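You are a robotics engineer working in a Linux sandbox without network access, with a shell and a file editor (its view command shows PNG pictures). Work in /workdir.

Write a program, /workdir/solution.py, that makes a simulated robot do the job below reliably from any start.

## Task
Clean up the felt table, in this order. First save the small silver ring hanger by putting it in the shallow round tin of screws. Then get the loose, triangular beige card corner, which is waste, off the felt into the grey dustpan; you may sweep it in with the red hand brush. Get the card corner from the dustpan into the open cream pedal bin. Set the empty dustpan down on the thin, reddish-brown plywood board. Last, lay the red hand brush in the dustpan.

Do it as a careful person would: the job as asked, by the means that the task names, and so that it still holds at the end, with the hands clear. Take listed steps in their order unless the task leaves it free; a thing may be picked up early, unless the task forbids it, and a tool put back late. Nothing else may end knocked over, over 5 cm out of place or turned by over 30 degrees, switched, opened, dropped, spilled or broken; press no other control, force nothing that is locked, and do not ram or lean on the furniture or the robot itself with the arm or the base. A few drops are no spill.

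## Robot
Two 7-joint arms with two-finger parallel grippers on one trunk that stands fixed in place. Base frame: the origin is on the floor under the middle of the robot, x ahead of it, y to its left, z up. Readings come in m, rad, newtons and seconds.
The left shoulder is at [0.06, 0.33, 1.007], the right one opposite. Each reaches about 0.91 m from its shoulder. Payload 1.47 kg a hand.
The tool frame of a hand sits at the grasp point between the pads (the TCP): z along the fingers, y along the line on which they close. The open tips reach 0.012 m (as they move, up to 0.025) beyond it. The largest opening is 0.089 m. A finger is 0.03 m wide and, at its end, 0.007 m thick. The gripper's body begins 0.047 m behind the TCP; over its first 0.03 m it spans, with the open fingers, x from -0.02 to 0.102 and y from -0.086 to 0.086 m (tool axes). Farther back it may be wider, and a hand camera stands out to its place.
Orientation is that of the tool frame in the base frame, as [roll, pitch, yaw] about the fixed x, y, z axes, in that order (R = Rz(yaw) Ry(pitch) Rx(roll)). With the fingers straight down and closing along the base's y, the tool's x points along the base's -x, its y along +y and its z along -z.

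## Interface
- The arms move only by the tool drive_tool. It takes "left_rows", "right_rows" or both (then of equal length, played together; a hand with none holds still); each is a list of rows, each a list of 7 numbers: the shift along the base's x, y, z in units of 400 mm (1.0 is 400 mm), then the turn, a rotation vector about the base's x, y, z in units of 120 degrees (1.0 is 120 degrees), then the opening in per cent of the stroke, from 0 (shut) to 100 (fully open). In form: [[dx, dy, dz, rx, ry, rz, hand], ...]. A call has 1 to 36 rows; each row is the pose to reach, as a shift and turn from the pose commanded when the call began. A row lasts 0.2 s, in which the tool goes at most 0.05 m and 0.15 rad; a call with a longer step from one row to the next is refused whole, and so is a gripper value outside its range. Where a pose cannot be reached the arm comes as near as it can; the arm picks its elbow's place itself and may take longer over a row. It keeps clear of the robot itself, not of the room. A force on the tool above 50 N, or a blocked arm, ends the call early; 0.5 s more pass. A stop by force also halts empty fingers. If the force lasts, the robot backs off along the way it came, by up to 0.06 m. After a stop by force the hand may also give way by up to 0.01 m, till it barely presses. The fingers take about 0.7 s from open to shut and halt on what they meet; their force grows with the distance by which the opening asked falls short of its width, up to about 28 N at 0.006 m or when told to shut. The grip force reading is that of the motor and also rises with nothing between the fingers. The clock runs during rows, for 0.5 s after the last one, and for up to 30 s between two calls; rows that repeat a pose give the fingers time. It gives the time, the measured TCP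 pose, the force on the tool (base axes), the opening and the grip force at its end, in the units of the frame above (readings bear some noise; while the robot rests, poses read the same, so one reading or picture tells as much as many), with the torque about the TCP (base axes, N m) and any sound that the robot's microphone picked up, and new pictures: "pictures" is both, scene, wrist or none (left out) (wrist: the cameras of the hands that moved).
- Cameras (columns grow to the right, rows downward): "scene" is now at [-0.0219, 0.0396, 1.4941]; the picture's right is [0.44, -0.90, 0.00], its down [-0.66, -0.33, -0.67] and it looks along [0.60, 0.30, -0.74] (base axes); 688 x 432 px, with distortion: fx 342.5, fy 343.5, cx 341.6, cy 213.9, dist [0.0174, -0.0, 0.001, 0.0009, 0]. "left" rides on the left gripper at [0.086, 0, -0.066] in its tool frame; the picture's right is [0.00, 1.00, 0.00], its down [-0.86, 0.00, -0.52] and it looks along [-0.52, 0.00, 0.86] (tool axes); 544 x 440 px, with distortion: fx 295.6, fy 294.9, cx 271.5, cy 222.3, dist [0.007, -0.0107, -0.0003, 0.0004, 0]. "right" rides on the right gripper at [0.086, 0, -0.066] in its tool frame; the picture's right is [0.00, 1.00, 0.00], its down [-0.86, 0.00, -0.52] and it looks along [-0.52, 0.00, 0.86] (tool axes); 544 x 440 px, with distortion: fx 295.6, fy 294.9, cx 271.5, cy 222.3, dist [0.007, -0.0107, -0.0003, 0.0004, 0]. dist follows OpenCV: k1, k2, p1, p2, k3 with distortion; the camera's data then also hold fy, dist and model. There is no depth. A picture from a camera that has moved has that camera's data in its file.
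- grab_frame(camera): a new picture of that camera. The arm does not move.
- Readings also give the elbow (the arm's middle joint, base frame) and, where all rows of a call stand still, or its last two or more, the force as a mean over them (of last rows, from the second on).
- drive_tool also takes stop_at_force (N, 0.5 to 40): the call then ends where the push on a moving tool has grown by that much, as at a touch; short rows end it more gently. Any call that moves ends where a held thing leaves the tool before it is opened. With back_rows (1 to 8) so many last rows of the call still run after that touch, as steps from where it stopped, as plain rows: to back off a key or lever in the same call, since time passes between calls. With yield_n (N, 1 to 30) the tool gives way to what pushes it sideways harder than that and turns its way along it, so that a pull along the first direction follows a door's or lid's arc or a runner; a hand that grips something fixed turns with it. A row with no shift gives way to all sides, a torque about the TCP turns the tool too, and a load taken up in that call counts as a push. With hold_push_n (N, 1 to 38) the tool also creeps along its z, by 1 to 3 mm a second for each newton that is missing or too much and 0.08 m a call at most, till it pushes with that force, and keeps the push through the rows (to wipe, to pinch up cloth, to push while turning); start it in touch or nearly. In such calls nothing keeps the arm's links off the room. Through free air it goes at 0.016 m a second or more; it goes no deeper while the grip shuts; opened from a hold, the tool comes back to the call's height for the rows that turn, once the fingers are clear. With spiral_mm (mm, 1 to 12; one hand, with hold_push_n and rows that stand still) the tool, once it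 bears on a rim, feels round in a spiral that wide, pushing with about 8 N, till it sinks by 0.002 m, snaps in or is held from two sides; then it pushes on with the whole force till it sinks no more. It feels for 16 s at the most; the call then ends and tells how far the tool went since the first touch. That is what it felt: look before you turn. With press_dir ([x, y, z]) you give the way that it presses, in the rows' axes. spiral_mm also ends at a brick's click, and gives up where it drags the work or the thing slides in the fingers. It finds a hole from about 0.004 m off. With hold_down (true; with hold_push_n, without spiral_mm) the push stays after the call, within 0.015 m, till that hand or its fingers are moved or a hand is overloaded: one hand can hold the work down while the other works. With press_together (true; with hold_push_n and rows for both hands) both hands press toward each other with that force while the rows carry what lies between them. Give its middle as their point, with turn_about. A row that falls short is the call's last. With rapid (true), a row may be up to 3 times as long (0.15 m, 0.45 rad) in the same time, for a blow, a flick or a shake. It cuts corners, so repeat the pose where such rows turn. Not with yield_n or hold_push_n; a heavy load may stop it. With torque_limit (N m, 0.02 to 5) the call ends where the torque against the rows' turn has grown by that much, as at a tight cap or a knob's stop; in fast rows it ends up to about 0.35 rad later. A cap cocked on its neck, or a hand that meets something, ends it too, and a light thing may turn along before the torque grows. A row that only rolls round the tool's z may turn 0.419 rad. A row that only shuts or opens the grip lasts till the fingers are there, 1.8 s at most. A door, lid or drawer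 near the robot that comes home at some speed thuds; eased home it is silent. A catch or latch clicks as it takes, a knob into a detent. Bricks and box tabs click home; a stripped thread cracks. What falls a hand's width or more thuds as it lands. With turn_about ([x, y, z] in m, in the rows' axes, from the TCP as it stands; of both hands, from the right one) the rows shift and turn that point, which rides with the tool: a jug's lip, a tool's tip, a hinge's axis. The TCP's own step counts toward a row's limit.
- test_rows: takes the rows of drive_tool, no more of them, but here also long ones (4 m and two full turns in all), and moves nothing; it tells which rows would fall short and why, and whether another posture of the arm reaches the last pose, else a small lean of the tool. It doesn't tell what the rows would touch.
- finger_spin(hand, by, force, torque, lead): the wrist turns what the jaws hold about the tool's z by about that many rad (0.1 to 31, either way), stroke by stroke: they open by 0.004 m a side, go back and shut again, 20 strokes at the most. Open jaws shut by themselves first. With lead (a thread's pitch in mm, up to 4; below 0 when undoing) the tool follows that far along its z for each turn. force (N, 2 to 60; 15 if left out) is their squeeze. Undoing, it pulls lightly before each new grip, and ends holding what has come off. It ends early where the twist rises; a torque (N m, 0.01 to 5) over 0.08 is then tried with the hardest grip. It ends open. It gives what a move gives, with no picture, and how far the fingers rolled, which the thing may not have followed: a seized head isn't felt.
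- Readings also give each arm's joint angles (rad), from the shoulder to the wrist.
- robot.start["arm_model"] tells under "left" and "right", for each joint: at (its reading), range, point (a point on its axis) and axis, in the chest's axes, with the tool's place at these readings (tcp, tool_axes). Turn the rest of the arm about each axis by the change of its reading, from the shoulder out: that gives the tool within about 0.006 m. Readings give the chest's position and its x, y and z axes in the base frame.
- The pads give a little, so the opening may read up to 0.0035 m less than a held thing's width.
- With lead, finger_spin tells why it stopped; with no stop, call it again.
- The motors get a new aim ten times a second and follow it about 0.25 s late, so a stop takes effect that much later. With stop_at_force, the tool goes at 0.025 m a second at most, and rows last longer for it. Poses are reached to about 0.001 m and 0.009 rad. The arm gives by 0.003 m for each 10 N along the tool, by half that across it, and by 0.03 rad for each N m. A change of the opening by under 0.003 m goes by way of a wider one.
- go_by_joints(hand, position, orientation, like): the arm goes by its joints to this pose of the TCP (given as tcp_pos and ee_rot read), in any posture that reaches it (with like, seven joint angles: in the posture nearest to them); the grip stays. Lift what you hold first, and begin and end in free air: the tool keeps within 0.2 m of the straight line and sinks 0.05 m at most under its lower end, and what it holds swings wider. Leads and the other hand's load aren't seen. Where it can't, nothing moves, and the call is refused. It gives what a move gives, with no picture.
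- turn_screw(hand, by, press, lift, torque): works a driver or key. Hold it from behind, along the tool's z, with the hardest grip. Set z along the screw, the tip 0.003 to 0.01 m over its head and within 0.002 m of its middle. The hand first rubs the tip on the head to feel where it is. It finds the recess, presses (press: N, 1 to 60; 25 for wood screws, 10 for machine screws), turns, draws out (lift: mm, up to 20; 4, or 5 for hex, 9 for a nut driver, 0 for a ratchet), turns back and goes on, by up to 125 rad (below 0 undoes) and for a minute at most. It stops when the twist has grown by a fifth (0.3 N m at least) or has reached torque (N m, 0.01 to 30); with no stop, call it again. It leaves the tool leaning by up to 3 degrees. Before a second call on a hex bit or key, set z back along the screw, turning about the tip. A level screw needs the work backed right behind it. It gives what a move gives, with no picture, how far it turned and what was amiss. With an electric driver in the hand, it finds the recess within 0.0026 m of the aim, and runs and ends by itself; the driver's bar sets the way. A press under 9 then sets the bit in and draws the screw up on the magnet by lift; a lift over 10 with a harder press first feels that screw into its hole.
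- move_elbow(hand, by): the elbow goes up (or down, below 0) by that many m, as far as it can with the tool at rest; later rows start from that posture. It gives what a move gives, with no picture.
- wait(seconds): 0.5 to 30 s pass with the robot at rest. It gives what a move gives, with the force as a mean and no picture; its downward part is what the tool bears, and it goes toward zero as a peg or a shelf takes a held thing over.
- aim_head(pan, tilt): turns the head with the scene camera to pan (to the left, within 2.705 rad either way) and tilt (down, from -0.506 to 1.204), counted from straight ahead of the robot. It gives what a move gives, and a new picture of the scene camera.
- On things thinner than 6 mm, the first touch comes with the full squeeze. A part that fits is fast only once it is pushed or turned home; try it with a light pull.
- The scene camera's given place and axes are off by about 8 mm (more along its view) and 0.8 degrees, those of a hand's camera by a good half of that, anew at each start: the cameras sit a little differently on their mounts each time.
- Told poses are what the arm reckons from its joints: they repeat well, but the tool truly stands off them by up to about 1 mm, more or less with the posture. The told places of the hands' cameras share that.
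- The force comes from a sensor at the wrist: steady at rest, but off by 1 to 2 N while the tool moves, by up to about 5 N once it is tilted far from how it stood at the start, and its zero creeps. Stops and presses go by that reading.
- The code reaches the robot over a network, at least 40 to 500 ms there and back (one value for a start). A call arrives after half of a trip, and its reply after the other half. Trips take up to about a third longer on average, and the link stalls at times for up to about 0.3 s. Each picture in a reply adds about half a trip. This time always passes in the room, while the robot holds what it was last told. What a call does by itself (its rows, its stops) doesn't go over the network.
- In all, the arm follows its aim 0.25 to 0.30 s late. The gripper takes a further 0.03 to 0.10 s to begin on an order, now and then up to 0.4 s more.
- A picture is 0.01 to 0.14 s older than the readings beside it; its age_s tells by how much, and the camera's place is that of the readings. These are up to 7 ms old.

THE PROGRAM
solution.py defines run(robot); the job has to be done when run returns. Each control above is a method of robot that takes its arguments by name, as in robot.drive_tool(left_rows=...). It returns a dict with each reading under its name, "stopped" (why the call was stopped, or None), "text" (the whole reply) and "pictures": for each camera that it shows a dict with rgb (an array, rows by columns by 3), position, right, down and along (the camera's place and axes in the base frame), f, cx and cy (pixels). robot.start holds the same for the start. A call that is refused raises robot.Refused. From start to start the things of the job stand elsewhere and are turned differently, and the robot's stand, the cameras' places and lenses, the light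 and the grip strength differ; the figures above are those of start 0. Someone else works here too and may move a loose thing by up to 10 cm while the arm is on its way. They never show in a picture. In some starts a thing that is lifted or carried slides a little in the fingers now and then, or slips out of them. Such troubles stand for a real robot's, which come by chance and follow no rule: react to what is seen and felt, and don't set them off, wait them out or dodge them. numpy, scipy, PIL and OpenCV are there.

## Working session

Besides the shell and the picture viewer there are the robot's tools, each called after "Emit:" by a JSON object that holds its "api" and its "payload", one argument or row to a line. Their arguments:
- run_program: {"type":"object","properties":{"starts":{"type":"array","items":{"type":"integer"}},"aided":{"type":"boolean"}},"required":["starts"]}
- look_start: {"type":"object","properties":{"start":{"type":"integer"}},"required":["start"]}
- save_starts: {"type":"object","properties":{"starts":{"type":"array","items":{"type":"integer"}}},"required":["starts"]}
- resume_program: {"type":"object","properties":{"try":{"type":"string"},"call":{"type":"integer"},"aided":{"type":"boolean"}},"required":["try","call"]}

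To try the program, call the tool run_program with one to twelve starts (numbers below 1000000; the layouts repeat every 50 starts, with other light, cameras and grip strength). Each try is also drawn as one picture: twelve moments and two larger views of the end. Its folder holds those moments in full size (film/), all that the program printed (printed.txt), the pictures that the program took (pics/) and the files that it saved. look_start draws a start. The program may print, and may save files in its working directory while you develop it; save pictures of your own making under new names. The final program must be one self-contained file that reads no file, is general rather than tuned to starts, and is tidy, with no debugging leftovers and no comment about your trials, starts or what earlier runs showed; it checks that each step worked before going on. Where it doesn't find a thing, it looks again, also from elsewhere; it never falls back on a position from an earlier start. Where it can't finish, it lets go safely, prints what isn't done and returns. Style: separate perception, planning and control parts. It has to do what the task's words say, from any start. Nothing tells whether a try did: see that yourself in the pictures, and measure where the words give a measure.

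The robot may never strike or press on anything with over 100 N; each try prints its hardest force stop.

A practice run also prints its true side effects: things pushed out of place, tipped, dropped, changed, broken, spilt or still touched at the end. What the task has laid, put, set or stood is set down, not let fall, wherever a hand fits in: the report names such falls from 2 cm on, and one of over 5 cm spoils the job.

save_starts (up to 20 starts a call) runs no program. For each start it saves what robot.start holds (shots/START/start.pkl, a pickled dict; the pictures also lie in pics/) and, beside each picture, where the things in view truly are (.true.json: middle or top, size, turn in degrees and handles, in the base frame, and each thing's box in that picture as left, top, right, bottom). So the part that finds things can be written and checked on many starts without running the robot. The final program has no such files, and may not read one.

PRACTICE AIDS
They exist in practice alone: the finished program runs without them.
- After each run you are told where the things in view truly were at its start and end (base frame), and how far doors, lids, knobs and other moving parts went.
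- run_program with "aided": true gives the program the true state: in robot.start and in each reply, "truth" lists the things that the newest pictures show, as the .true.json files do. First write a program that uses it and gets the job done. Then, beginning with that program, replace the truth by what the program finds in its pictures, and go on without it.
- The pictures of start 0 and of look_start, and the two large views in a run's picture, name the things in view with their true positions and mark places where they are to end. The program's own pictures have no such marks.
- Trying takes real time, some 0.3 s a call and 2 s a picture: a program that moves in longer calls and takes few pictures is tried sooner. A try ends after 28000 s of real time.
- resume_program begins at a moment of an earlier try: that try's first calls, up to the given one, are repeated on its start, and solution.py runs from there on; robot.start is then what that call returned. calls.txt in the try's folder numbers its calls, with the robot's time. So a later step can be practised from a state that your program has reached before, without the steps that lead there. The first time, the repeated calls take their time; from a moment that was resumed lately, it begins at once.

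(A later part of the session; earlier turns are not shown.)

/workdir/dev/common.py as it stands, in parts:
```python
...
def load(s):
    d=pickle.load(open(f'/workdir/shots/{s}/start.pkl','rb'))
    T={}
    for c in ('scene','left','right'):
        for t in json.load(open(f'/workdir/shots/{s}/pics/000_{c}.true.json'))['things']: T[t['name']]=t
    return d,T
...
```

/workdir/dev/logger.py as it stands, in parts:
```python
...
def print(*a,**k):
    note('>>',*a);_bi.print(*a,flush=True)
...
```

View /workdir/start0/pics/000_scene.png

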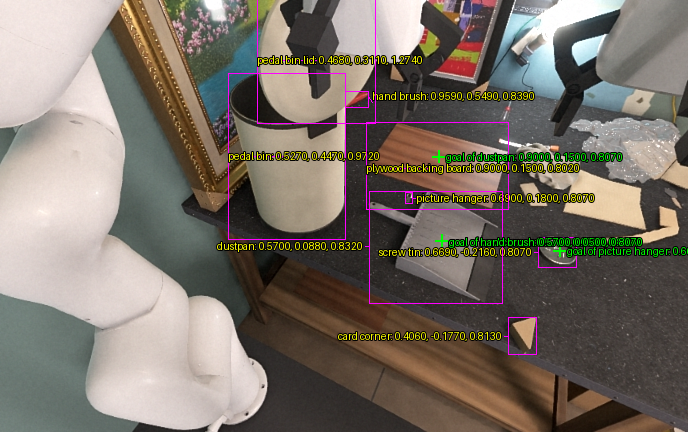

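```bash
cd /workdir; sed -n '12,200p' runs/031_start108/log.txt | grep -v go_by | cut -c1-230 | head -90; grep -n -B12 -A12 "STOP" runs/031_start109/log.txt | grep -B8 -A8 -i "50\|above" | cut -c1-260 | head -60
```

```text
 19   45.5 aim_h 
  find bin 1/-1
  find dustpan 1/0
  find board 2/-1
  find card 4/-1
  find tin 3/0
  find brush NO
  find hanger 0/0
survey ['bin 1/-1', 'dustpan 1/0', 'board 2/-1', 'card 4/-1', 'tin 3/0', 'hanger 0/0'] [Wall(normal=array([-0.009,  0.992, -0.13 ]), offset=np.float64(0.5868800593506512))] (array([1.   , 0.009, 0.   ]), np.float64(0.2150000000000
  transfer left c1.3 g0.0 x0.01 lean 0 roll 0 1.4s
===== take hanger None
 20   54.8 drive l p[ 0.408 -0.029  1.1  ] w0.0297 g0 F[-0.1 -0.1  0.2] 
 25    0.0 grab_ left
  find hanger 1/3
 26   62.2 drive l p[0.543 0.235 0.865] w0.0297 g0 F[-0.1  0.   0.2]  [dustpan (0.513, 0.164, 0.832, -92.0, 0) rel[-0.034  0.069  0.033]]
 27    0.0 grab_ left
  find hanger 2/3
 28   63.8 drive l p[0.543 0.235 0.865] w0.0297 g0 F[-0.4  0.1  0.4] STOP stopped in row 2 (left hand): the force on the tool changed by as much as was asked; the commanded pose now li
 29   64.8 drive l p[0.543 0.235 0.865] w0.0297 g0 F[-0.3  0.1  0.4] STOP stopped in row 2 (left hand): the force on the tool changed by as much as was asked; the commanded pose now li
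 30   66.3 drive l p[0.543 0.235 0.941] w0.0297 g0 F[ 0.  -0.1  0.1] 
>> Trying again: the fingers did not get hold of the hanger.
  transfer left c1.3 g0.0 x0.01 lean 0 roll 0 0.5s
===== take hanger None
 31   67.4 drive l p[0.543 0.235 0.941] w0.0297 g0 F[0.  0.2 0.2] 
 39    0.0 grab_ left
  find hanger NO
 40   78.1 drive l p[0.543 0.235 0.941] w0.0297 g0 F[ 0.  -0.1  0.1] 
>> Trying again: the hanger is not where it was.
===== look hanger None
 41    0.0 grab_ left
  find hanger NO
 42   80.0 aim_h 
  find hanger NO
  vantage [0.437 0.183 0.8  ] 0.26 left 0.2s
 43   82.0 drive l p[0.543 0.235 0.941] w0.0888 g0 F[-0.3  0.1  0.2] 
 45    0.0 grab_ left
  find dustpan NO
  DOUBT {'dustpan'}
  find hanger NO
  vantage [0.566 0.188 0.8  ] 0.26 left 0.1s
 46   84.9 drive l p[0.461 0.135 0.964] w0.0888 g0 F[-0.3  0.4  0.5] 
 49    0.0 grab_ left
  find dustpan NO
  find hanger NO
  vantage [0.54 0.13 0.8 ] 0.26 left 0.1s
 50   88.7 drive l p[0.55  0.137 0.963] w0.0888 g0 F[-0.5  0.6  0.2] 
 52    0.0 grab_ left
  find dustpan NO
  find hanger NO
  vantage [0.42 0.26 0.8 ] 0.26 left 0.1s
 53   91.1 drive l p[0.515 0.069 0.959] w0.0888 g0 F[-0.7  0.5  0.2] 
 56    0.0 grab_ left
  find hanger NO
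===== look hanger None
 57    0.0 grab_ left
  find hanger NO
 58   96.0 aim_h 
  find hanger NO
  vantage [0.548 0.57  0.8  ] 0.26 left 0.1s
 59   98.0 drive l p[0.445 0.212 0.964] w0.0888 g0 F[-0.4  0.4  0.5] 
  route 2 0.03 [0.07  0.031] 0.1s
 62    0.0 grab_ left
  find hanger NO
  vantage [ 0.528 -0.11   0.8  ] 0.26 left 0.1s
 63  104.3 drive l p[0.574 0.465 0.934] w0.0888 g0 F[-0.5  0.6  0.6] 
 66    0.0 grab_ left
  find hanger NO
  vantage [ 0.522 -0.132  0.8  ] 0.26 left 0.1s
 67  110.6 drive l p[ 0.502 -0.138  0.968] w0.0888 g0 F[-0.4  0.5  0. ] 
 69    0.0 grab_ left
  find hanger NO
  vantage [ 0.54  -0.135  0.8  ] 0.26 left 0.2s
 70  114.2 drive l p[ 0.474 -0.157  0.963] w0.0888 g0 F[-0.6  0.4  0. ] 
 72    0.0 grab_ left
  find hanger NO
  vantage [0.347 0.645 0.8  ] 0.26 left 0.1s
 73  117.4 drive l p[ 0.492 -0.16   0.964] w0.0888 g0 F[-0.6  0.5  0. ] 
  route None 0.03 [0.054 0.022] 5.4s
  route None 0.015 [0.054 0.022] 5.2s
  route 4 0.0075 [0.054 0.022] 4.5s
  route 3 0.0075 [0.054 0.022] 0.3s
 84    0.0 grab_ left
  find hanger NO
  vantage [ 0.38 -0.26  0.8 ] 0.26 left 0.2s
 85  148.7 drive l p[0.207 0.619 1.018] w0.0888 g0 F[-0.6  0.6  0. ] 
  route None 0.03 [0.023 0.067] 4.7s
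  route 4 0.015 [0.023 0.067] 2.3s
 95    0.0 grab_ left
  find hanger NO
  vantage [0.965 0.598 0.8  ] 0.26 left 0.1s
1-  1    1.8 aim_h 
2-  2    3.9 aim_h 
3-  3    5.9 aim_h 
4-  find bin 9/-3
5-  4    9.6 go_by l p[0.308 0.382 1.246] w0.0888 g0 F[-0.1 -0.3  0. ] 
6-  5   11.3 go_by l p[0.289 0.427 1.256] w0.0888 g0 F[-0.1  0.   0.1] 
7-  6   12.8 go_by l p[0.271 0.457 1.26 ] w0.0884 g0 F[ -7.4 -25.9  -2.9] 
8:  7   14.2 go_by l p[0.268 0.458 1.262] w0.0888 g0 F[ 0.2  0.  -0.1] dq[ 0.45 -0.1  -0.07  0.07 -0.12 -0.03 -0.21] STOP stopped (left hand): the force on the tool passed its limit at 50 N (the readings are from after the stop); th
9-  8   15.3 go_by l p[0.271 0.458 1.26 ] w0.0888 g0 F[-3.2 -2.5  1. ] 
10-  9   17.4 aim_h 
11-  find bin 3/-2
12-  find dustpan 1/0
13-  find board 4/-0
14-  find card 1/-3
15-  find tin 10/-0
16-  find brush NO
17-  find hanger 1/-3
18-survey ['bin 3/-2', 'dustpan 1/0', 'board 4/-0', 'card 1/-3', 'tin 10/-0', 'hanger 1/-3'] [Wall(normal=array([ 0.701,  0.701, -0.13 ]), offset=np.float64(0.33365464716119864))] (array([ 0.707, -0.707,  0.   ]), np.float64(0.4500000000000005))
19-  transfer right c1.3 g0.0 x0.01 lean 0 roll 0 0.3s
20-===== take hanger None
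--
64- 41    0.0 grab_ right
65-  find card 3/0
66- 42   77.5 drive r p[ 0.234 -0.792  0.825] w0.0636 g0 F[0.3 0.1 0.4] 
67- 43   79.7 drive r p[ 0.234 -0.792  0.824] w0.0412 g27 F[0.5 0.2 0.4] 
68- 44   81.7 drive r p[ 0.234 -0.793  0.941] w0.0412 g27 F[ 0.3  0.2 -0.5]  [card (0.221, -0.78, 0.93, 97.0, 1) rel[ 0.002 -0.018  0.011]]
69-===== put card dustpan
70- 45   84.0 go_by r p[ 0.359 -0.59   0.944] w0.0408 g26 F[ 0.3  0.  -0.2]  [card (0.341, -0.588, 0.93, 135.0, 2) rel[ 0.002 -0.018  0.013]]
71- 46    0.0 grab_ right
72-  find dustpan 0/-0
73- 47   87.0 drive r p[ 0.358 -0.588  0.868] w0.0408 g26 F[0.2 0.1 0. ]  [card (0.34, -0.585, 0.854, 135.0, 3) rel[ 0.003 -0.018  0.014]]
74- 48    0.0 grab_ right
75-  find dustpan 1/-1
76: 49   90.2 drive r p[ 0.359 -0.587  0.832] w0.0408 g26 F[ 0.4 -0.1  0.4] STOP stopped in row 3 (right hand): the force on the tool changed by as much as was asked; the commanded pose now l [card (0.34, -0.585, 0.819, 134.0, 2) rel[ 0.002 -0.019  0.013]]
77- 50   92.0 drive r p[ 0.359 -0.587  0.832] w0.0604 g0 F[0.2 0.1 0.4]  [card (0.341, -0.585, 0.817, 134.0, 0) rel[ 0.001 -0.018  0.015]]
78- 51   94.1 drive r p[ 0.357 -0.588  0.943] w0.0604 g0 F[ 0.2  0.2 -0.2] 
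79-===== look card None
80- 52    0.0 grab_ right
81-  find card 2/1
82-  transfer right c0.7 g0.1 x0.00 lean 0 roll 0 1.6s
83-===== take card None
84- 53   98.0 drive r p[ 0.357 -0.588  0.943] w0.0644 g0 F[ 0.2  0.2 -0.2] 
85- 54   99.6 go_by r p[ 0.358 -0.587  0.952] w0.0644 g0 F[-0.2  0.  -0.3] 
86- 55  101.1 go_by r p[ 0.359 -0.586  0.958] w0.0644 g0 F[-0.1 -0.1  0.2] 
87- 56  102.8 go_by r p[ 0.36  -0.585  0.96 ] w0.0644 g0 F[0.1 0.  0.3] 
88- 57  104.3 go_by r p[ 0.36  -0.585  0.959] w0.0644 g0 F[0.2 0.1 0.3] 
--
135- 92  165.2 go_by r p[ 0.48  -0.378  1.556] w0.0296 g0 F[ 0.4 -1.  -0.6] 
136- 93  166.8 go_by r p[ 0.494 -0.527  1.459] w0.0296 g0 F[ 0.2 -0.4 -0.7] 
137- 94  168.5 go_by r p[ 0.507 -0.629  1.308] w0.0296 g0 F[0.5 0.  0.6] 
138- 95  170.1 go_by r p[ 0.499 -0.673  1.128] w0.0296 g0 F[ 0.  -0.6 -0.2] 
139- 96  172.4 go_by r p[ 0.457 -0.664  0.95 ] w0.0296 g0 F[ 0.2 -0.4 -0.1] 
140- 97    0.0 grab_ right
141-  find dustpan 5/-0
142- 98  174.6 drive r p[ 0.46  -0.664  0.874] w0.0296 g0 F[-0.2  0.3  0.5] 
143- 99    0.0 grab_ right
144-  find dustpan 4/-0
145-100  177.6 drive r p[ 0.459 -0.664  0.834] w0.0296 g0 F[ 0.3 -0.4  0. ] 
146-101  179.5 drive r p[ 0.458 -0.664  0.834] w0.0028 g25 F[0.1 0.2 0.1]  [dustpan (0.397, -0.555, 0.832, -135.0, 0) rel[ 0.032 -0.121  0.011]]
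147:102  181.7 drive r p[ 0.459 -0.664  0.943] w0.0000 g23 F[-0.1 -0.5  0.2] STOP stopped in row 6 (right hand): the held thing left the tool; the commanded pose is now the measured one [dustpan (0.4, -0.555, 0.832, -136.0, 0) rel[ 0.006 -0.118  0.116]]
```

```bash
cd /workdir; cat dev/pv.py | head -30; python3 - <<'E'
import pickle
P=pickle.load(open('/workdir/runs/031_start108/pics.pkl','rb'))
print([(i,p['n'],p['camera']) for i,p in enumerate(P)][:24])
E
python3 dev/pv.py 031_start108 hanger 3 0.8 25 27 39 42 45 49 52 56 58
```

```text
"pv.py RUN NAME cols scale n1 n2 ...: pictures by log number, with the true place of NAME ringed (last known truth at or after it)"
from logs import *
run,name,cols,scale,*ns=sys.argv[1:];es=entries(run);ims=[];L=[]
for n in ns:
    k=[i for i,e in enumerate(es) if e["n"]>=int(n)][0];e=es[k];p=loadpic(e['file']);im=np.clip(255*(p['rgb']/255.)**.8,0,255).astype(np.uint8)
    t=[x['T'][name] for x in es[k:]+es[k::-1] if name in x['T']]
    if t: u=proj(p,t[0]['centre']);cv2.circle(im,tuple(int(a) for a in u),int(.03*p['f']/np.linalg.norm(p['position']-t[0]['centre']))+5,(0,255,0),1)
    ims.append(im);L.append(n+' '+os.path.basename(e['file'])[:-4])
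mont(ims,'/workdir/view/a.png',int(cols),float(scale),L)
[(0, 0, 'scene'), (1, 0, 'right'), (2, 0, 'left'), (3, 1, 'scene'), (4, 2, 'scene'), (5, 3, 'scene'), (6, 19, 'scene'), (7, 25, 'left'), (8, 27, 'left'), (9, 39, 'left'), (10, 41, 'left'), (11, 42, 'scene'), (12, 45, 'left'), (13, 49, 'left'), (14, 52, 'left'), (15, 56, 'left'), (16, 57, 'left'), (17, 58, 'scene'), (18, 62, 'left'), (19, 66, 'left'), (20, 69, 'left'), (21, 72, 'left'), (22, 84, 'left'), (23, 95, 'left')]
```

```bash
cd /workdir; cat dev/src/30_view.py dev/src/35_fit.py | cut -c1-140 | sed -n '1,330p'
```

```text
# ======================================================================================
# Perception: cameras
# ======================================================================================

class Grid:
    """A raster laid over a level plane; rows run along x and columns along y."""

    def __init__(self, low, high, cell):
        self.low, self.cell = np.array(low[:2], float), cell
        self.shape = tuple(np.ceil((np.array(high[:2]) - self.low) / cell).astype(int))

    def points(self, z):
        x, y = (self.low[k] + self.cell * np.arange(self.shape[k]) for k in (0, 1))
        return np.stack(np.broadcast_arrays(x[:, None], y[None, :], z), -1)

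    def point(self, row, col, z):
        return np.stack(np.broadcast_arrays(self.low[0] + self.cell * np.asarray(row),
                                            self.low[1] + self.cell * np.asarray(col), z), -1)

    def index(self, points):
        """Rows and columns of points, held within the raster."""
        at = np.round((np.asarray(points)[..., :2] - self.low) / self.cell).astype(int)
        return np.clip(at[..., 0], 0, self.shape[0] - 1), np.clip(at[..., 1], 0, self.shape[1] - 1)


def blur(image, sigma):
    return cv2.GaussianBlur(np.asarray(image, np.float32), (0, 0), sigma)


def grow(mask, by):
    """Dilate a mask by so many pixels, or erode it if that is below zero."""
    disc = cv2.getStructuringElement(cv2.MORPH_ELLIPSE, (2 * abs(by) + 1,) * 2)
    return (cv2.dilate if by > 0 else cv2.erode)(mask.astype(np.uint8), disc) > 0


ANY = (-9, -8, 8, 9)
# For each colour, the bounds (none, full, full, none) on brightness, red, yellow and red less yellow.
COLOURS = {
    "felt": ((-9, -8, .25, .5), (-.16, -.1, .06, .12), (-.3, -.2, .07, .14), ANY),
    "dark": ((-9, -8, .3, .6), (-.2, -.12, .1, .18), (-.3, -.2, .15, .25), ANY),
    "grey": ((-.05, .25, 8, 9), (-.13, -.07, .04, .09), (-.2, -.12, .03, .08), ANY),
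    "steel": ((.05, .35, 8, 9), (-.17, -.12, .04, .09), (-.12, -.06, .11, .17), ANY),
    "cream": ((.45, .8, 8, 9), (-.12, -.07, .06, .1), (-.05, 0, .15, .21), ANY),
    "wood": ((-.4, -.1, 8, 9), (.05, .13, .48, .6), (-.1, -.03, .42, .5), (-.03, .02, .22, .32)),
    "sheen": ((1.0, 1.3, 8, 9), (-.04, 0, .2, .3), (-.2, -.12, .05, .12), (-.03, 0, .22, .32)),
    "card": ((-.5, -.1, 1.3, 1.5), (.05, .1, .2, .26), (.1, .16, .36, .45), (-.26, -.19, -.05, -.01)),
    "red": (ANY, (.35, .6, 8, 9), ANY, (.25, .42, 8, 9)),
    "bristle": ((-.5, .1, 8, 9), (-.03, .01, .15, .3), (.07, .13, .36, .45), (-9, -8, -.09, -.04)),
    "gold": (ANY, (.03, .1, .5, .6), (.4, .5, 8, 9), (-9, -8, -.15, -.08)),
}


def edge_field(image, faint):
    """The direction of the edges in an image as two rasters; edges fainter than a level count less."""
    gx, gy = (cv2.Sobel(blur(image, 0.8), cv2.CV_32F, k, 1 - k) / 8 for k in (0, 1))
    strength = gx * gx + gy * gy + faint ** 2
    return (gx * gx - gy * gy) / strength, 2 * gx * gy / strength


def paint(image, outline, value):
    if outline is not None:
        cv2.fillConvexPoly(image, cv2.convexHull(np.round(outline * 8).astype(np.int32)), value, shift=3)


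class View:
    """One picture without its lens distortion, the camera's place, and what the robot leaves in sight."""

    NEAR = 0.03

    def __init__(self, camera, picture, cameras, robot_balls, things=(), carried=()):
        self.camera, self.cameras = camera, cameras
        axes = np.stack([picture[k] for k in ("right", "down", "along")], 1)
        self.told = Pose(np.array(picture["position"]), Rotation.from_matrix(axes).as_matrix())
        self.focal = np.array([picture["f"], picture.get("fy", picture["f"])])
        self.centre = np.array([picture["cx"], picture["cy"]])
        self.size = picture["rgb"].shape[:2]
        lens = np.vstack([np.column_stack([np.diag(self.focal), self.centre]), UP])
        dist = np.array(picture.get("dist", np.zeros(5)), float)
        self.rgb, framed = (cv2.undistort(np.ascontiguousarray(image), lens, dist)
                            for image in (picture["rgb"], np.ones(self.size, np.float32)))
        self.free = grow(framed > 0.99, -1) & ~self.cover(*robot_balls) & ~self.shadow(carried, 0, 0.008)
        self.close = self.told.p[2] < TABLE + 0.33 or any(
            shape is BIN and norm((pose.p - self.told.p)[:2]) < 0.28 for shape, pose in things)
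        self.colour = self.against_felt(self.free & ~self.shadow(things, 0))
        self.likenesses = {}

    @property
    def pose(self):
        return self.told @ self.cameras.offset[self.camera]

    def pixels(self, local):
        """Pixels of points given in the camera's frame; those behind it lie far outside."""
        return np.clip(local[..., :2] / np.maximum(local[..., 2:], 1e-4), -50, 50) * self.focal + self.centre

    def project(self, points):
        return self.pixels(self.pose.local(points))

    def outline(self, local):
        """The pixels that span a convex body given in the camera's frame; None if it lies behind."""
        ahead = local[:, 2] > self.NEAR
        if ahead.all():
            return self.pixels(local)
        if not ahead.any():
            return None
        front, back = local[ahead][:, None], local[~ahead][None]
        cuts = front + (back - front) * (front[..., 2:] - self.NEAR) / (front[..., 2:] - back[..., 2:])
        return self.pixels(np.vstack([local[ahead], cuts.reshape(-1, 3)]))

    def on_plane(self, pixels, z):
        flat = (np.asarray(pixels, float) - self.centre) / self.focal
        return meet_plane(self.pose, np.column_stack([flat, np.ones(len(flat))]), z)

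    def cover(self, centres, radii):
        """The mask of the pixels that balls cover."""
        mask = np.zeros(self.size, np.uint8)
        for centre, radius in zip(self.pose.local(centres), radii):
            if norm(centre) > 1.2 * radius:
                side = unit(np.cross(centre, [0.01, 1.0, 0.0]))
                axes = np.stack([side, np.cross(unit(centre), side), unit(centre)])
                wide = radius / np.sqrt(1 - (radius / norm(centre)) ** 2)
                paint(mask, self.outline(centre + ring(wide, 0, 12) @ axes), 1)
        return mask > 0

    def shadow(self, things, above, margin=0.005):
        """The mask of the pixels taken up by those parts of some things that reach above a height."""
        mask = np.zeros(self.size, np.uint8)
        for shape, pose in things:
            for part in shape.parts:
                points = pose.place(part.points)
                if points[:, 2].max() > above:
                    swollen = part.points + margin * np.sign(part.points - part.points.mean(0))
                    paint(mask, self.outline(self.pose.local(pose.place(swollen))), 1)
        return mask > 0

    def sample(self, image, points):
        """The values of an image at a raster of points, and zero where these are out of sight."""
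        uv = self.project(points).astype(np.float32)
        return cv2.remap(np.asarray(image, np.float32), uv[..., 0], uv[..., 1], cv2.INTER_LINEAR)

    def against_felt(self, bare):
        """Logarithms of brightness, red over green and green over blue, all taken from the felt's."""
        r, g, b = np.moveaxis(np.log(blur(self.rgb, 0.6) + 5), 2, 0)
        colour = np.stack([(r + 2 * g + b) / 4, blur(r - g, 0.7), blur(g - b, 0.7)])
        rows, cols = (a.ravel() for a in np.mgrid[0:self.size[0]:6, 0:self.size[1]:6])
        spots = self.on_plane(np.stack([cols, rows], 1), TABLE)
        near = bare[rows, cols] & (spots[:, 0] > 0.15) & (norm(spots[:, :2]) < 1.2)
        values = colour[:, rows, cols].T
        usual, leeway = self.cameras.felt.get(self.camera, np.array([np.log(52), 0.03, 0.03])), 0.07
        if self.camera not in self.cameras.felt:
            leeway = 0.22
        values = values[near & (abs(values[:, 1:] - usual[1:]).max(1) < leeway) & (abs(values[:, 0] - usual[0]) < 0.8)]
        if len(values) >= 80:
            darkest = values[values[:, 0] <= np.percentile(values[:, 0], 40)]
            off = abs(values - np.median(darkest, 0)) / (0.5, 0.06, 0.06)
            usual = np.median(values[off.max(1) <= max(1, off.max(1).min())], 0)
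            self.cameras.felt.setdefault(self.camera, usual)
        return colour - usual.astype(np.float32)[:, None, None]

    def likeness(self, colour):
        """How much each pixel looks like a named colour, from 0 to 1."""
        if colour not in self.likenesses:
            self.likenesses[colour] = (self.standing_out() if colour == "mirror" else
                                       np.maximum(self.within("wood"), self.within("sheen")) if colour == "wood" else
                                       self.within(colour))
        return self.likenesses[colour]

    def within(self, colour):
        light, red, yellow = self.colour
        ramps = [np.minimum((value - a) / (b - a), (d - value) / (d - c))
                 for value, (a, b, c, d) in zip((light, red, yellow, red - yellow), COLOURS[colour])]
        glare = 0.8 * (colour in ("cream", "steel", "grey", "sheen")) * (self.rgb.min(2) > 235)
        return np.clip(np.minimum.reduce(ramps), glare, 1).astype(np.float32)

    def standing_out(self):
        """How much each pixel differs from what lies round it; a shadow on the felt does not count."""
        size = 2 * int(0.03 * self.focal[0] / max(self.pose.p[2] - TABLE, 0.12)) + 1
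        light, red = self.colour[:2]
        usual_light, usual_red = (
            (cv2.medianBlur(np.clip(128 + gain * value, 0, 255).astype(np.uint8), size) - np.float32(127.5)) / gain
            for value, gain in ((light, 50), (red, 100)))
        contrast = np.maximum(light - usual_light, (usual_light - light) * (usual_light > 0.4))
        contrast = np.maximum(contrast, 1.5 * (usual_red - red))
        return np.clip((contrast - 0.1) / 0.25, 0, 1) * np.clip((0.2 - red) / 0.08, 0, 1)

    @cached_property
    def edges(self):
        return edge_field(self.colour[0], 0.015)

    @cached_property
    def felt(self):
        """The mask of what looks like felt, with its speckles."""
        return cv2.medianBlur(self.likeness("felt"), 5) > 0.2


def meet_plane(camera, rays, z):
    world = rays @ camera.R.T
    return camera.p + world * ((z - camera.p[2]) / np.minimum(world[:, 2], -1e-3))[:, None]


class Cameras:
    """Finds how each camera truly sits, by making all pictures agree on the felt's speckles."""

    CAMERAS = ("scene", "left", "right")
    SPREAD = np.array([[.006, .006, .010, .010, .010, .010]] + [[.003, .003, .005, .005, .005, .005]] * 2)
    GRID = Grid((0.0, -1.2), (1.3, 1.2), 0.002)
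    PATCH, SEARCH = 22, 26

    def __init__(self):
        self.errors = np.zeros((3, 6))
        self.offset = self.offsets(self.errors)
        self.felt, self.maps, self.ties, self.tied = {}, [], [], []

    def offsets(self, errors):
        return {camera: Pose(e[:3], Rotation.from_rotvec(e[3:]).as_matrix())
                for camera, e in zip(self.CAMERAS, errors)}

    def speckles(self, view):
        """The fine pattern of the felt, seen from above, and where it is in plain sight."""
        points = self.GRID.points(TABLE)
        light = view.sample(view.colour[0], points)
        pattern = np.clip(blur(light, 0.9) - blur(light, 3.5), -0.12, 0.12)
        near = norm(points - view.pose.p) < 1.35
        plain = (view.sample(grow(view.free & ~grow(grow(~view.felt, -3), 4), -2), points) > 0.99) & near
        return pattern * plain, plain

    def add(self, view):
        """Tie a picture to the earlier ones and solve for the mounts again, unless its kind is well tied."""
        kind = (view.camera, view.pose.p[2] < TABLE + 0.3)
        if self.tied.count(kind) >= (4 if view.camera == "scene" else 2):
            return
        pattern, plain = self.speckles(view)
        entry, ties = (view, view.pose, pattern, plain), len(self.ties)
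        shared = [np.count_nonzero(plain & other[3]) for other in self.maps]
        for k in np.argsort(shared)[::-1][:4]:
            self.tie(entry, self.maps[k])
        if len(self.ties) > ties or len(self.maps) < 5:
            self.maps.append(entry)
            self.tied.append(kind)
        if len(self.ties) > ties:
            solved = least_squares(self.misfit, (self.errors / self.SPREAD).ravel(), max_nfev=15)
            self.errors = solved.x.reshape(3, 6) * self.SPREAD
            self.offset = self.offsets(self.errors)

    def tie(self, first, second):
        half, reach = self.PATCH, self.PATCH + self.SEARCH
        share = cv2.blur((first[3] & second[3]).astype(np.float32), (2 * half + 1,) * 2)
        rows, cols = np.nonzero(share[reach:-reach:half, reach:-reach:half] > 0.8)
        pairs = []
        for k in np.unique(np.linspace(0, len(rows) - 1, min(len(rows), 70)).astype(int)):
            row, col = reach + rows[k] * half, reach + cols[k] * half
            patch = first[2][row - half:row + half + 1, col - half:col + half + 1]
            field = second[2][row - reach:row + reach + 1, col - reach:col + reach + 1]
            score = cv2.matchTemplate(field, patch, cv2.TM_CCORR_NORMED)
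            r, c = np.unravel_index(score.argmax(), score.shape)
            if 0 < r < len(score) - 1 and 0 < c < len(score) - 1 and score[r, c] > 5 * score.std():
                dr, dc = (0.5 * (a - b) / (a + b - 2 * score[r, c]) for a, b in (
                    (score[r - 1, c], score[r + 1, c]), (score[r, c - 1], score[r, c + 1])))
                pairs.append((row, col, row + r + dr - self.SEARCH, col + c + dc - self.SEARCH))
        if len(pairs) >= 4:
            pairs = np.array(pairs)
            self.ties.append([(view, pose.local(self.GRID.point(*pairs[:, k:k + 2].T, TABLE)))
                              for k, (view, pose, _, _) in ((0, first), (2, second))])

    def misfit(self, scaled):
        offset = self.offsets(scaled.reshape(3, 6) * self.SPREAD)
        parts = [scaled]
        for tie in self.ties:
            a, b = (meet_plane(view.told @ offset[view.camera], rays, TABLE) for view, rays in tie)
            gap = (a - b)[:, :2].ravel() / 0.003
            parts.append(gap / (1 + gap ** 2) ** 0.3 * min(1.0, np.sqrt(15 / len(a))))
        return np.concatenate(parts)



# ======================================================================================
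# Perception: finding things by their outlines and colours
# ======================================================================================

# fill: the share of the outline that has the right colours; clear: the share of its surroundings
# that shows what should lie beneath; seen: the share of the thing that the best picture shows.
Sighting = namedtuple("Sighting", "thing score fill clear seen")

TABLE_GRID = ((0.1, -1.2), (1.2, 1.2))


def covers(thing, low, high, point):
    local = thing.pose.local(point)[:2]
    return bool((local > low).all() and (local < high).all())


def level_at(point, things):
    """The height of what a thing at this point rests on."""
    if "dustpan" in things and covers(things["dustpan"], *PAN_BODY, point):
        return things["dustpan"].pose.p[2] + PAN_FLOOR
    if "board" in things and covers(things["board"], -BOARD_HALF, BOARD_HALF, point):
        return TABLE + BOARD_TOP
    return TABLE


def resting(shape, x, y, yaw, others):
    """A thing at a place on the table, at the height of what lies there."""
    if shape.name in ("board", "bin"):
        return Thing(shape, Pose.flat(x, y, yaw))
    return Thing(shape, Pose.flat(x, y, yaw, level_at(Pose.flat(x, y, yaw).place(shape.middle), others)))


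class Backdrop:
    """What one picture would show without a certain thing, and where that thing would be hidden."""

    def __init__(self, view, shape, level, others):
        above = level + shape.highs[:, 2].max() / 3
        self.view, self.open = view, view.free & ~view.shadow(others.values(), above)
        self.match = view.likeness("felt")
        for points, colour in ((pose.place(part.points), part.colour) for other, pose in others.values() for part in other.parts):
            if points[:, 2].max() <= above + 0.004:
                area = np.zeros(view.size, np.uint8)
                paint(area, view.outline(view.pose.local(points)), 1)
                self.match = np.maximum(self.match, area * view.likeness(colour.split()[0]))
        if shape is HANGER:
            self.match = self.match * (1 - view.likeness("mirror"))

    def evidence(self, colour):
        """How much each pixel speaks for a colour rather than for the backdrop, from -1 to 1."""
        if colour.endswith(" or shade"):
            return np.maximum(self.evidence(colour.split()[0]), 0)
        like = self.view.likeness(colour)
        return (like - np.maximum(self.match, 1 - like)) * self.open
```

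View /workdir/view/a.png

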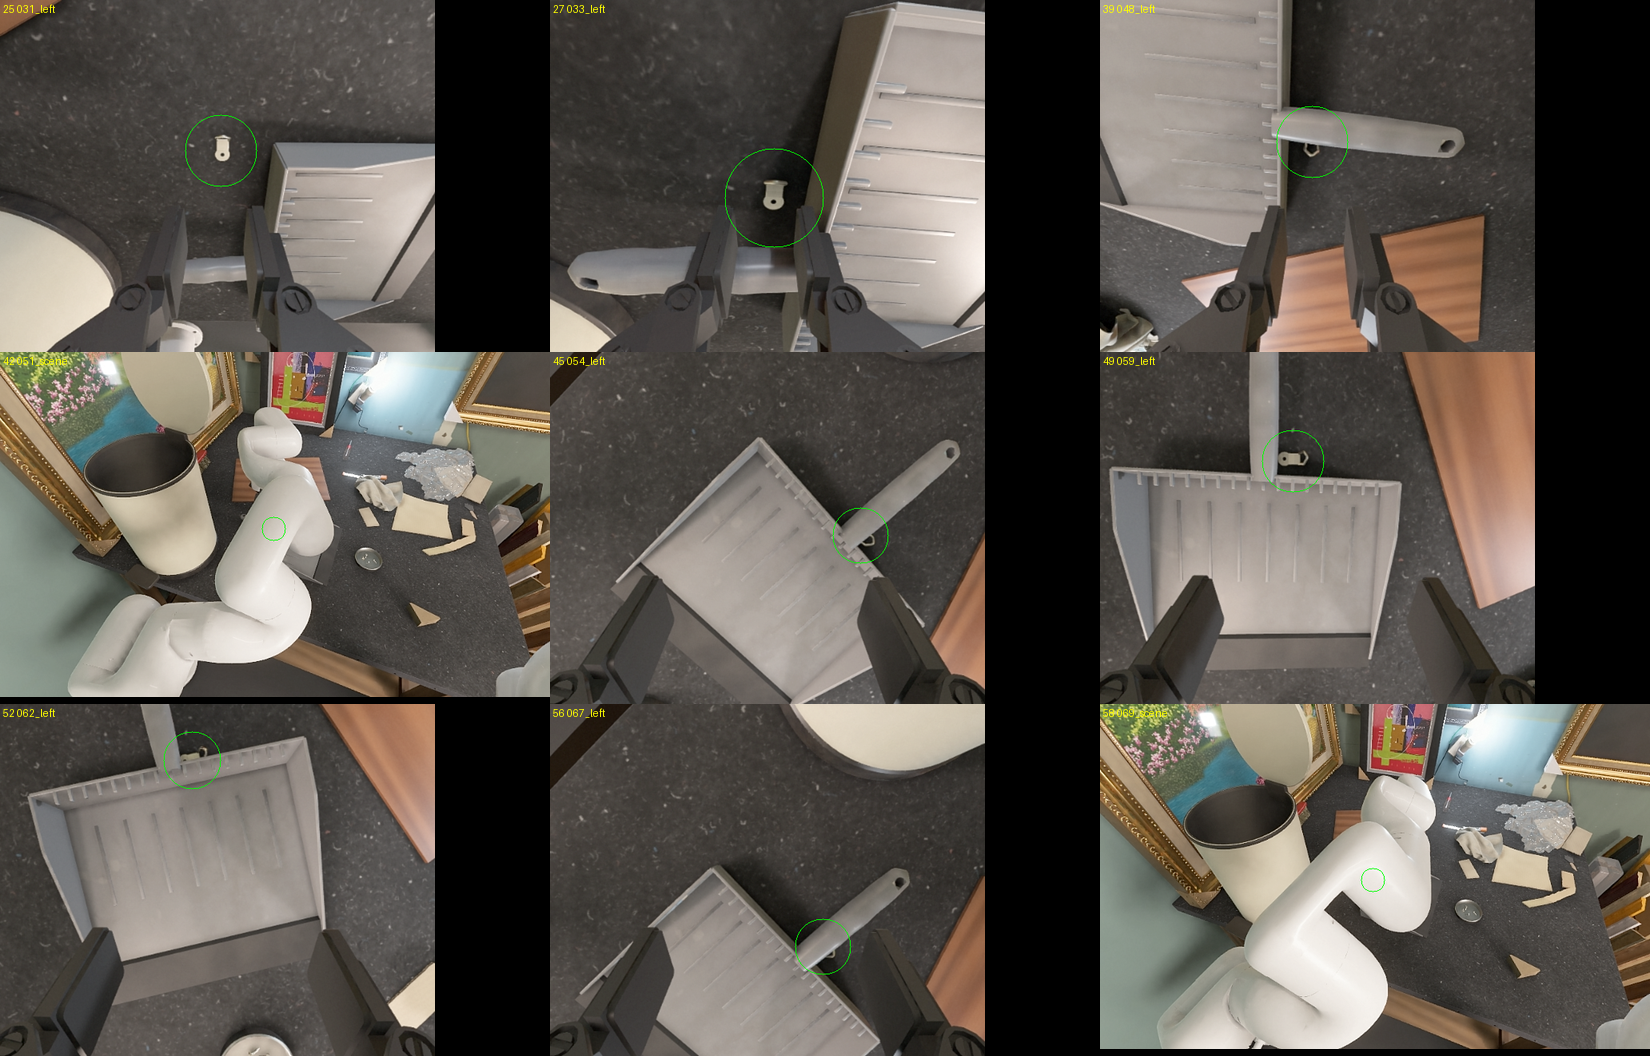

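```bash
cd /workdir; sed -n '56,400p' dev/src/35_fit.py; cat dev/replay.py
```

```text
class Window:
    """The part of a picture round a thing, scaled to suit the thing's size."""

    def __init__(self, backdrop, thing):
        self.backdrop, self.view, self.camera, self.shape = backdrop, backdrop.view, backdrop.view.pose, thing.shape
        radius, middle = self.shape.radius, thing.pose.place(self.shape.middle)
        self.rim = np.clip(0.3 * radius, 0.008, 0.02)
        low, high = self.shape.lows.min(0) - 0.03, self.shape.highs.max(0) + 0.03
        bounds = drum((0.24, 0), (0.24, high[2])) if self.shape is BIN else box(*np.ravel((low, high), "F"))
        span = self.view.outline(self.camera.local(thing.pose.place(bounds)))
        limits = np.array(self.view.size[::-1]) - 1
        self.low, high = np.clip([span.min(0), span.max(0)] if span is not None else np.zeros((2, 2)), 0, limits)
        self.depth = max(self.camera.local(middle)[2], 0.1)
        self.scale = min(self.depth / self.view.focal[0] / max(radius / 70, 0.0006), 3.0)
        self.size = tuple(((high - self.low) * self.scale).astype(int) + 1)
        self.colours = sorted({part.colour for part in self.shape.parts})
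        self.evidence = [self.cut(backdrop.evidence(colour)) for colour in self.colours]

    def cut(self, image):
        image = np.asarray(image, np.float32)
        to_image = np.column_stack([np.eye(2) / self.scale, self.low])
        return cv2.warpAffine(blur(image, 0.4 / self.scale) if self.scale < 0.7 else image, to_image, self.size,
                              flags=cv2.INTER_LINEAR | cv2.WARP_INVERSE_MAP)

    def labels(self, pose):
        """For each pixel, which of the thing's colours it would show: 1, 2, ..., or 0 for none."""
        seen_from = self.camera.inverse() @ pose
        labels = np.zeros(self.size[::-1], np.uint8)
        for k in np.argsort(-norm(seen_from.place(self.shape.lows + self.shape.highs) + seen_from.p)):
            points, colour = self.shape.parts[k]
            outline = self.view.outline(seen_from.place(points))
            if outline is not None:
                paint(labels, (outline - self.low) * self.scale, 1 + self.colours.index(colour))
        return labels

    def score(self, pose):
        """The evidence for a pose, in pixels of the picture."""
        labels = self.labels(pose)
        return sum(evidence[labels == k + 1].sum() for k, evidence in enumerate(self.evidence)) / self.scale ** 2

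    def tally(self, pose):
        """The pixels in sight within the outline and how many fit, and the same for a rim round it."""
        labels, in_sight = self.labels(pose), self.cut(self.backdrop.open) > 0.5
        fitting = 0.0
        for k, colour in enumerate(self.colours):
            fits = self.cut(self.view.likeness(colour)) if colour == "dark" else (self.evidence[k] + 1) / 2
            fitting += fits[(labels == k + 1) & in_sight].sum()
        rim = self.rim * self.view.focal[0] / self.depth * self.scale
        away = cv2.distanceTransform((labels == 0).astype(np.uint8), cv2.DIST_L2, 3)
        around = (away > 0.3 * rim) & (away < 1.3 * rim) & in_sight
        clear = self.cut(self.backdrop.match)[around].sum()
        return np.array([np.count_nonzero(labels * in_sight), fitting, around.sum(), clear]) / self.scale ** 2


class EdgeWindow:
    """A close picture of a large thing, judged by its edges; the thing may seem a little larger or smaller."""

    OFFSETS = np.linspace(-0.012, 0.012, 25)
    SIZES = np.array([0.97, 0.985, 1.0, 1.015])
    BREADTH = 20

    def __init__(self, backdrop, thing):
        self.backdrop, self.view, self.camera = backdrop, backdrop.view, backdrop.view.pose
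        edges, middle = thing.shape.edges, thing.shape.edges.mean((0, 1))
        self.edges = middle + (edges - middle) * self.SIZES[:, None, None, None]
        self.lengthwise = abs(edges[:, 1] - edges[:, 0]).argmax(1) == 0
        self.field = np.dstack([*self.view.edges, np.ones(self.view.size)]).astype(np.float32)
        self.field *= grow(backdrop.open, -2)[..., None]

    def responses(self, pose):
        """For each size and edge, the pixels in sight and how many lie on a like edge at each sideways offset."""
        ends = (self.camera.inverse() @ pose).place(self.edges.reshape(-1, 2, 3))
        first, last = self.view.pixels(ends[:, 0]), self.view.pixels(ends[:, 1])
        length = norm(last - first) * (ends[..., 2].min(1) > 0.06)
        nx, ny = unit((last - first)[:, ::-1] * (1, -1) + 1e-6).T
        sideways = np.stack([nx, ny], 1) * self.view.focal[0] / np.maximum(ends[..., 2].mean(1), 0.06)[:, None]
        spots = np.linspace(first, last, 14)[1:-1, :, None] + sideways[:, None] * self.OFFSETS[:, None]
        spots = spots.reshape(12, -1, 2).astype(np.float32)
        found = cv2.remap(self.field, spots, None, cv2.INTER_LINEAR).mean(0).reshape(len(ends), -1, 3)
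        alike = found[..., 0] * (ny * ny - nx * nx)[:, None] + found[..., 1] * (2 * nx * ny)[:, None]
        return ((length * found[:, len(self.OFFSETS) // 2, 2]).reshape(len(self.SIZES), -1),
                (length[:, None] * np.maximum(alike, 0)).reshape(len(self.SIZES), -1, len(self.OFFSETS)))

    def scores(self, alike):
        return self.BREADTH * (alike * (1 - abs(self.OFFSETS) / 0.012)).max(-1).sum(-1)

    def score(self, pose):
        return self.scores(self.responses(pose)[1]).max()

    def tally(self, pose):
        """As for a window; of the edges along and across the thing, those that fit worse count."""
        in_sight, alike = self.responses(pose)
        size = self.scores(alike).argmax()
        in_sight, met = in_sight[size], alike[size][:, abs(self.OFFSETS) < 0.0025].max(1)
        fill = min((met[kind].sum() + 10) / (in_sight[kind].sum() + 15) for kind in (self.lengthwise, ~self.lengthwise))
        return self.BREADTH * in_sight.sum() * np.array([1, fill, 1, 1])


def by_edges(shape, view):
    return view.close and shape is BIN or view.camera != "scene" and shape is PAN


def share_in_sight(backdrop, thing):
    shape = thing.shape
    points = shape.edges.mean(1) if by_edges(shape, backdrop.view) else 0.8 * shape.skin + 0.2 * shape.middle
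    return float(backdrop.view.sample(backdrop.open, thing.pose.place(points)[None]).mean())


def fit(thing, backdrops, others, anchor=None):
    """Move and turn a thing till its outline fits the pictures best; None if they do not show it.

    Where the pictures leave it open, the thing keeps to the anchor, its last known pose.
    """
    shape, level = thing.shape, thing.pose.p[2]
    if max(share_in_sight(backdrop, thing) for backdrop in backdrops) < 0.1:
        return None
    windows = [(EdgeWindow if by_edges(shape, backdrop.view) else Window)(backdrop, thing) for backdrop in backdrops]
    arm = 0.6 * norm(shape.corners[:, :2]).max()
    area = sum(window.tally(thing.pose)[0] for window in windows)

    def score(state):
        pose = Pose.flat(state[0], state[1], state[2] / arm, level)
        off = [*(pose.p - anchor.p)[:2], arm * wrap(pose.yaw - anchor.yaw)] if anchor else 0
        return sum(window.score(pose) for window in windows) - area * np.minimum(np.abs(off), 0.03).sum()

    state, axes = np.array([*thing.pose.p[:2], thing.pose.yaw * arm]), rot_z(thing.pose.yaw).T
    if shape is TIN or shape is BIN and all(window.view.close for window in windows):
        axes = axes[:2]
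    elif shape is BIN and thing.pose is not anchor:
        state = climb(score, state, 0.012, axes[:2])
        state = max((state + (0, 0, yaw * arm) for yaw in wrap(turns(60))), key=score)
    state = climb(score, state, min(0.012, 0.25 * shape.radius), axes)
    found = resting(shape, state[0], state[1], state[2] / arm, others)
    inside, fitting, around, clear = sum(window.tally(found.pose) for window in windows)
    seen = max(share_in_sight(window.backdrop, found) for window in windows)
    return Sighting(found, score(state), fitting / max(inside, 20), clear / max(around, 20), seen)


def climb(score, state, step, axes):
    """A local maximum, found by trial steps that shrink."""
    best = score(state)
    for _ in range(60):
        before = state
        for axis in axes:
            for trial in (state + step * axis, state - step * axis):
                value = score(trial)
                if value > best:
                    best, state = value, trial
                    break
        if state is before:
            step /= 2
            if step < 0.0003:
                break
        elif score(2 * state - before) > best:
            state = 2 * state - before
            best = score(state)
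    return state


def plan_scores(shape, backdrops, grid, yaws):
    """For each turn and place of a low thing, how well the pictures, laid flat, match its plan."""
    half = int(norm(shape.corners[:, :2]).max() / grid.cell) + 10
    layers = {}
    for part, low, high in zip(shape.parts, shape.lows[:, 2], shape.highs[:, 2]):
        if part.colour != "dark":
            layers.setdefault((part.colour, round((0.8 * low + 0.2 * high) / 0.02) * 0.02), []).append(part)
    maps = {(colour, z): flat_map(backdrops, [b.evidence(colour) for b in backdrops], grid.points(TABLE + z))
            for colour, z in layers}
    clutter = flat_map(backdrops, [(1 - b.match) * b.open for b in backdrops], grid.points(TABLE))
    clutter_weight = 0.7 if shape.radius > 0.1 else 2.0
    scores = np.zeros((len(yaws), *grid.shape), np.float32)
    for score, yaw in zip(scores, yaws):
        whole = np.zeros((2 * half + 1,) * 2, bool)
        for key, parts in layers.items():
            plan = np.zeros(whole.shape, np.uint8)
            for part in parts:
                paint(plan, (part.points @ rot_z(yaw).T)[:, 1::-1] / grid.cell + half, 1)
            score += correlate(maps[key], plan)
            whole |= plan > 0
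        rim = grow(whole, 8 if shape.radius < 0.1 else 5) & ~grow(whole, 3)
        score -= correlate(clutter, rim * clutter_weight * whole.sum() / rim.sum())
    return scores


def bin_scores(backdrops, grid):
    """For each place of the bin, how much of its wall the pictures show there."""
    score = np.zeros(grid.shape)
    for backdrop in backdrops:
        cream = backdrop.evidence("cream")
        for outward, height in product(ring(1, 0, 12), (0.06, 0.14, 0.22, 0.3)):
            points = grid.points(TABLE + height) + 0.12 * outward
            ray = backdrop.view.pose.p - points
            score += backdrop.view.sample(cream, points) * np.maximum(ray @ outward, 0) / norm(ray) ** 3
    return score[None]


def rough_places(shape, backdrops, others, bounds, count):
    """The places within reach where the pictures best match a thing's colours."""
    backdrops = [backdrop for backdrop in backdrops if not (backdrop.view.close and len(shape.edges))]
    if not backdrops:
        return
    grid = Grid(*bounds, np.clip(shape.radius / 14, 0.002, 0.012))
    yaws = turns(1 if shape is TIN else 12 if shape.radius < 0.03 else 24)
    scores = bin_scores(backdrops, grid) if shape is BIN else plan_scores(shape, backdrops, grid, yaws)
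    reach = np.minimum(*(norm(grid.points(TABLE) - shoulder) for shoulder in SHOULDER.values()))
    best = scores.max(0) * (reach < (1.1 if shape.name in ("brush", "board") else 0.93))
    for _ in range(count):
        row, col = np.unravel_index(best.argmax(), best.shape)
        if best[row, col] <= 0:
            return
        yield resting(shape, *grid.point(row, col, TABLE)[:2], yaws[scores[:, row, col].argmax()], others)
        cv2.circle(best, (int(col), int(row)), int(np.clip(shape.radius, 0.03, 0.08) / grid.cell), 0, -1)


def correlate(image, kernel):
    return cv2.filter2D(image, -1, kernel.astype(np.float32), borderType=cv2.BORDER_CONSTANT)


def flat_map(backdrops, images, points):
    """The mean of some pictures' values at a raster of points; the nearer pictures count more."""
    total, weight = 0.0, 0.05
    for backdrop, image in zip(backdrops, images):
        near = 1 / np.maximum(norm(points - backdrop.view.pose.p), 0.3) ** 2
        total = total + near * backdrop.view.sample(image, points)
        weight = weight + near * backdrop.view.sample(backdrop.open, points)
    return (total / weight).astype(np.float32)


def hanger_in_tin(view, tin):
    """How well the hanger's outline matches the edges within the tin in a close picture, up to 1."""
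    cell, half = 0.0007, 30
    points = Grid(tin.pose.p - TIN_RADIUS, tin.pose.p + TIN_RADIUS, cell).points(tin.pose.p[2] + 0.005)
    off_middle = norm((points - tin.pose.p)[..., :2])
    inside = (off_middle < TIN_RADIUS - 0.006) * (view.sample(grow(view.free, -2), points) > 0.99)
    edges = [field * inside for field in edge_field(view.sample(view.colour[0], points), 0.012)]
    best = 0.0
    for yaw, pitch in product(turns(36), (0, 0.4, 0.8)):
        plan = np.zeros((2 * half + 1,) * 2, np.uint8)
        for part in HANGER.parts:
            paint(plan, (part.points @ (rot_z(yaw) @ rot_y(pitch)).T)[:, 1::-1] / cell + half, 1)
        wanted = edge_field(plan, 0.2)
        score = sum(correlate(field, kernel) for field, kernel in zip(edges, wanted)) / np.hypot(*wanted).sum()
        best = max(best, score[off_middle < TIN_RADIUS - 0.012].max())
    return best


def card_in_bin(view, bin_):
    """The area of the largest beige patch on the bin's floor, in a picture taken from above."""
    cell = 0.002
    points = Grid(bin_.pose.p - BIN_RADIUS, bin_.pose.p + BIN_RADIUS, cell).points(TABLE + 0.04)
    at_mouth = points + (view.pose.p - points) * (BIN_HEIGHT - 0.04) / (view.pose.p[2] - TABLE - 0.04)
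    inside = np.maximum(*(norm((p - bin_.pose.p)[..., :2]) for p in (points, at_mouth))) < BIN_RADIUS - 0.012
    inside &= view.sample(view.free, points) > 0.99
    if not inside.any():
        return 0.0
    light, red, yellow = (blur(view.sample(channel, points), 1.5) for channel in view.colour)
    beige = inside & (red + yellow > np.median((red + yellow)[inside]) + 0.12) & (light > np.median(light[inside]) + 0.1)
    areas = cv2.connectedComponentsWithStats(grow(grow(beige, -2), 2).astype(np.uint8))[2][1:, cv2.CC_STAT_AREA]
    return areas.max(initial=0) * cell ** 2


def table_front(views, things):
    """The table's front edge: the level direction from it across the table, and its offset that way."""
    grid = Grid((-0.1, -1.0), (0.8, 1.0), 0.005)
    points, rise = grid.points(TABLE), 0.0
    for view in views:
        in_sight = grow(view.sample(view.free & ~view.shadow(things.values(), 0), points) > 0.99, -3)
        felt = blur(view.sample(view.felt, points), 1.0)
        rise = rise + np.stack([cv2.Sobel(felt, cv2.CV_32F, k, 1 - k) * in_sight for k in (0, 1)], -1)
    edge = norm(rise) > 0.5
    points, rise = points[edge][:, :2], rise[edge]
    best = (-np.inf, None, None)
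    for across in map(heading, np.radians(np.arange(-70, 70.1, 0.5))):
        votes, offsets = np.histogram(points @ across[:2], np.arange(-0.1, 0.55, 0.005), weights=rise @ across[:2])
        votes = np.convolve(votes, (1, 2, 1), "same")
        best = max(best, (votes.max(), across, offsets[votes.argmax()]), key=lambda entry: entry[0])
    return best[1:]


def find_frame(views, things, front):
    """The face of the big gold frame that leans at the table's end; None if its foot is not seen."""
    (across, edge), bin_ = front, things["bin"].pose.p
    points = Grid(*TABLE_GRID, 0.005).points(TABLE)
    gold = np.zeros(points.shape[:2], bool)
    for view in views:
        seen = view.sample(view.likeness("gold") * (view.free & ~view.shadow(things.values(), 0)), points) > 0.4
        gold |= grow(grow(seen, -1), 1)
    points = points[gold & (points @ across > edge + 0.03) & (points @ across < edge + 0.85)]
    gaps = []
    for side in (1, -1):
        beyond = np.sort((points - bin_) @ np.cross(UP, across) * side)
        gaps += [(gap, side) for gap in beyond[beyond > 0.1][20:21] if gap < 0.55]
    if not gaps:
        return None
    gap, side = min(gaps)
    outward = side * np.cross(UP, across)
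    normal = outward * np.cos(FRAME_LEAN) - UP * np.sin(FRAME_LEAN)
    return Wall(normal, (bin_ + (gap - 0.015) * outward) @ normal)
"replay.py RUN: feeds the logged replies of a run to the present source, as long as the kinds of calls agree"
import sys,os;sys.path.insert(0,'/workdir/dev')
from common import *; from logs import entries
class Diverged(BaseException): pass
def replies(run):
    out=[];pics=[e['file'] for e in entries(run)]
    with open(f'/workdir/runs/{run}/replies.pkl','rb') as f:
        for _ in range(5000):
            try: out.append(pickle.load(f))
            except EOFError: break
    for c,a,r in out:
        for p in ((r or {}).get('pictures') or {}).values(): p['file']=pics.pop(0)
    return out
class Robot:
    class Refused(Exception): pass
    def __init__(s,run,stop=10**9): s.R=replies(run);s.k=0;s.stop=stop;s.start=s.full(s.R[0][2])
    def full(s,r):
        for p in (r.get('pictures') or {}).values(): p['rgb']=cv2.imread(p['file'])[...,::-1].copy()
        return r
    def __getattr__(s,name):
        def f(**a):
            s.k+=1
            if s.k>=min(len(s.R),s.stop) or s.R[s.k][0]!=name: raise Diverged(s.k,name)
            if s.R[s.k][2] is None: raise s.Refused('as logged')
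            return s.full(s.R[s.k][2])
        return f
def replay(run,stop=10**9,log=False):
    "the module and the job as they stand when call number `stop` is asked for"
    import types
    text=src()+(open('/workdir/dev/logger.py').read() if log else '');open('/tmp/sol_mod.py','w').write(text);S=types.ModuleType('sol');exec(compile(text,'/tmp/sol_mod.py','exec'),S.__dict__)
    os.makedirs('/tmp/rp',exist_ok=True);os.chdir('/tmp/rp');robot=Robot(run,stop);job=S.Job(robot)
    try: job.do()
    except Diverged as e: print('stopped at',e.args)
    except S.Trouble as e: print('TROUBLE',e)
    return S,job
if __name__=='__main__': replay(sys.argv[1],log=True)
```

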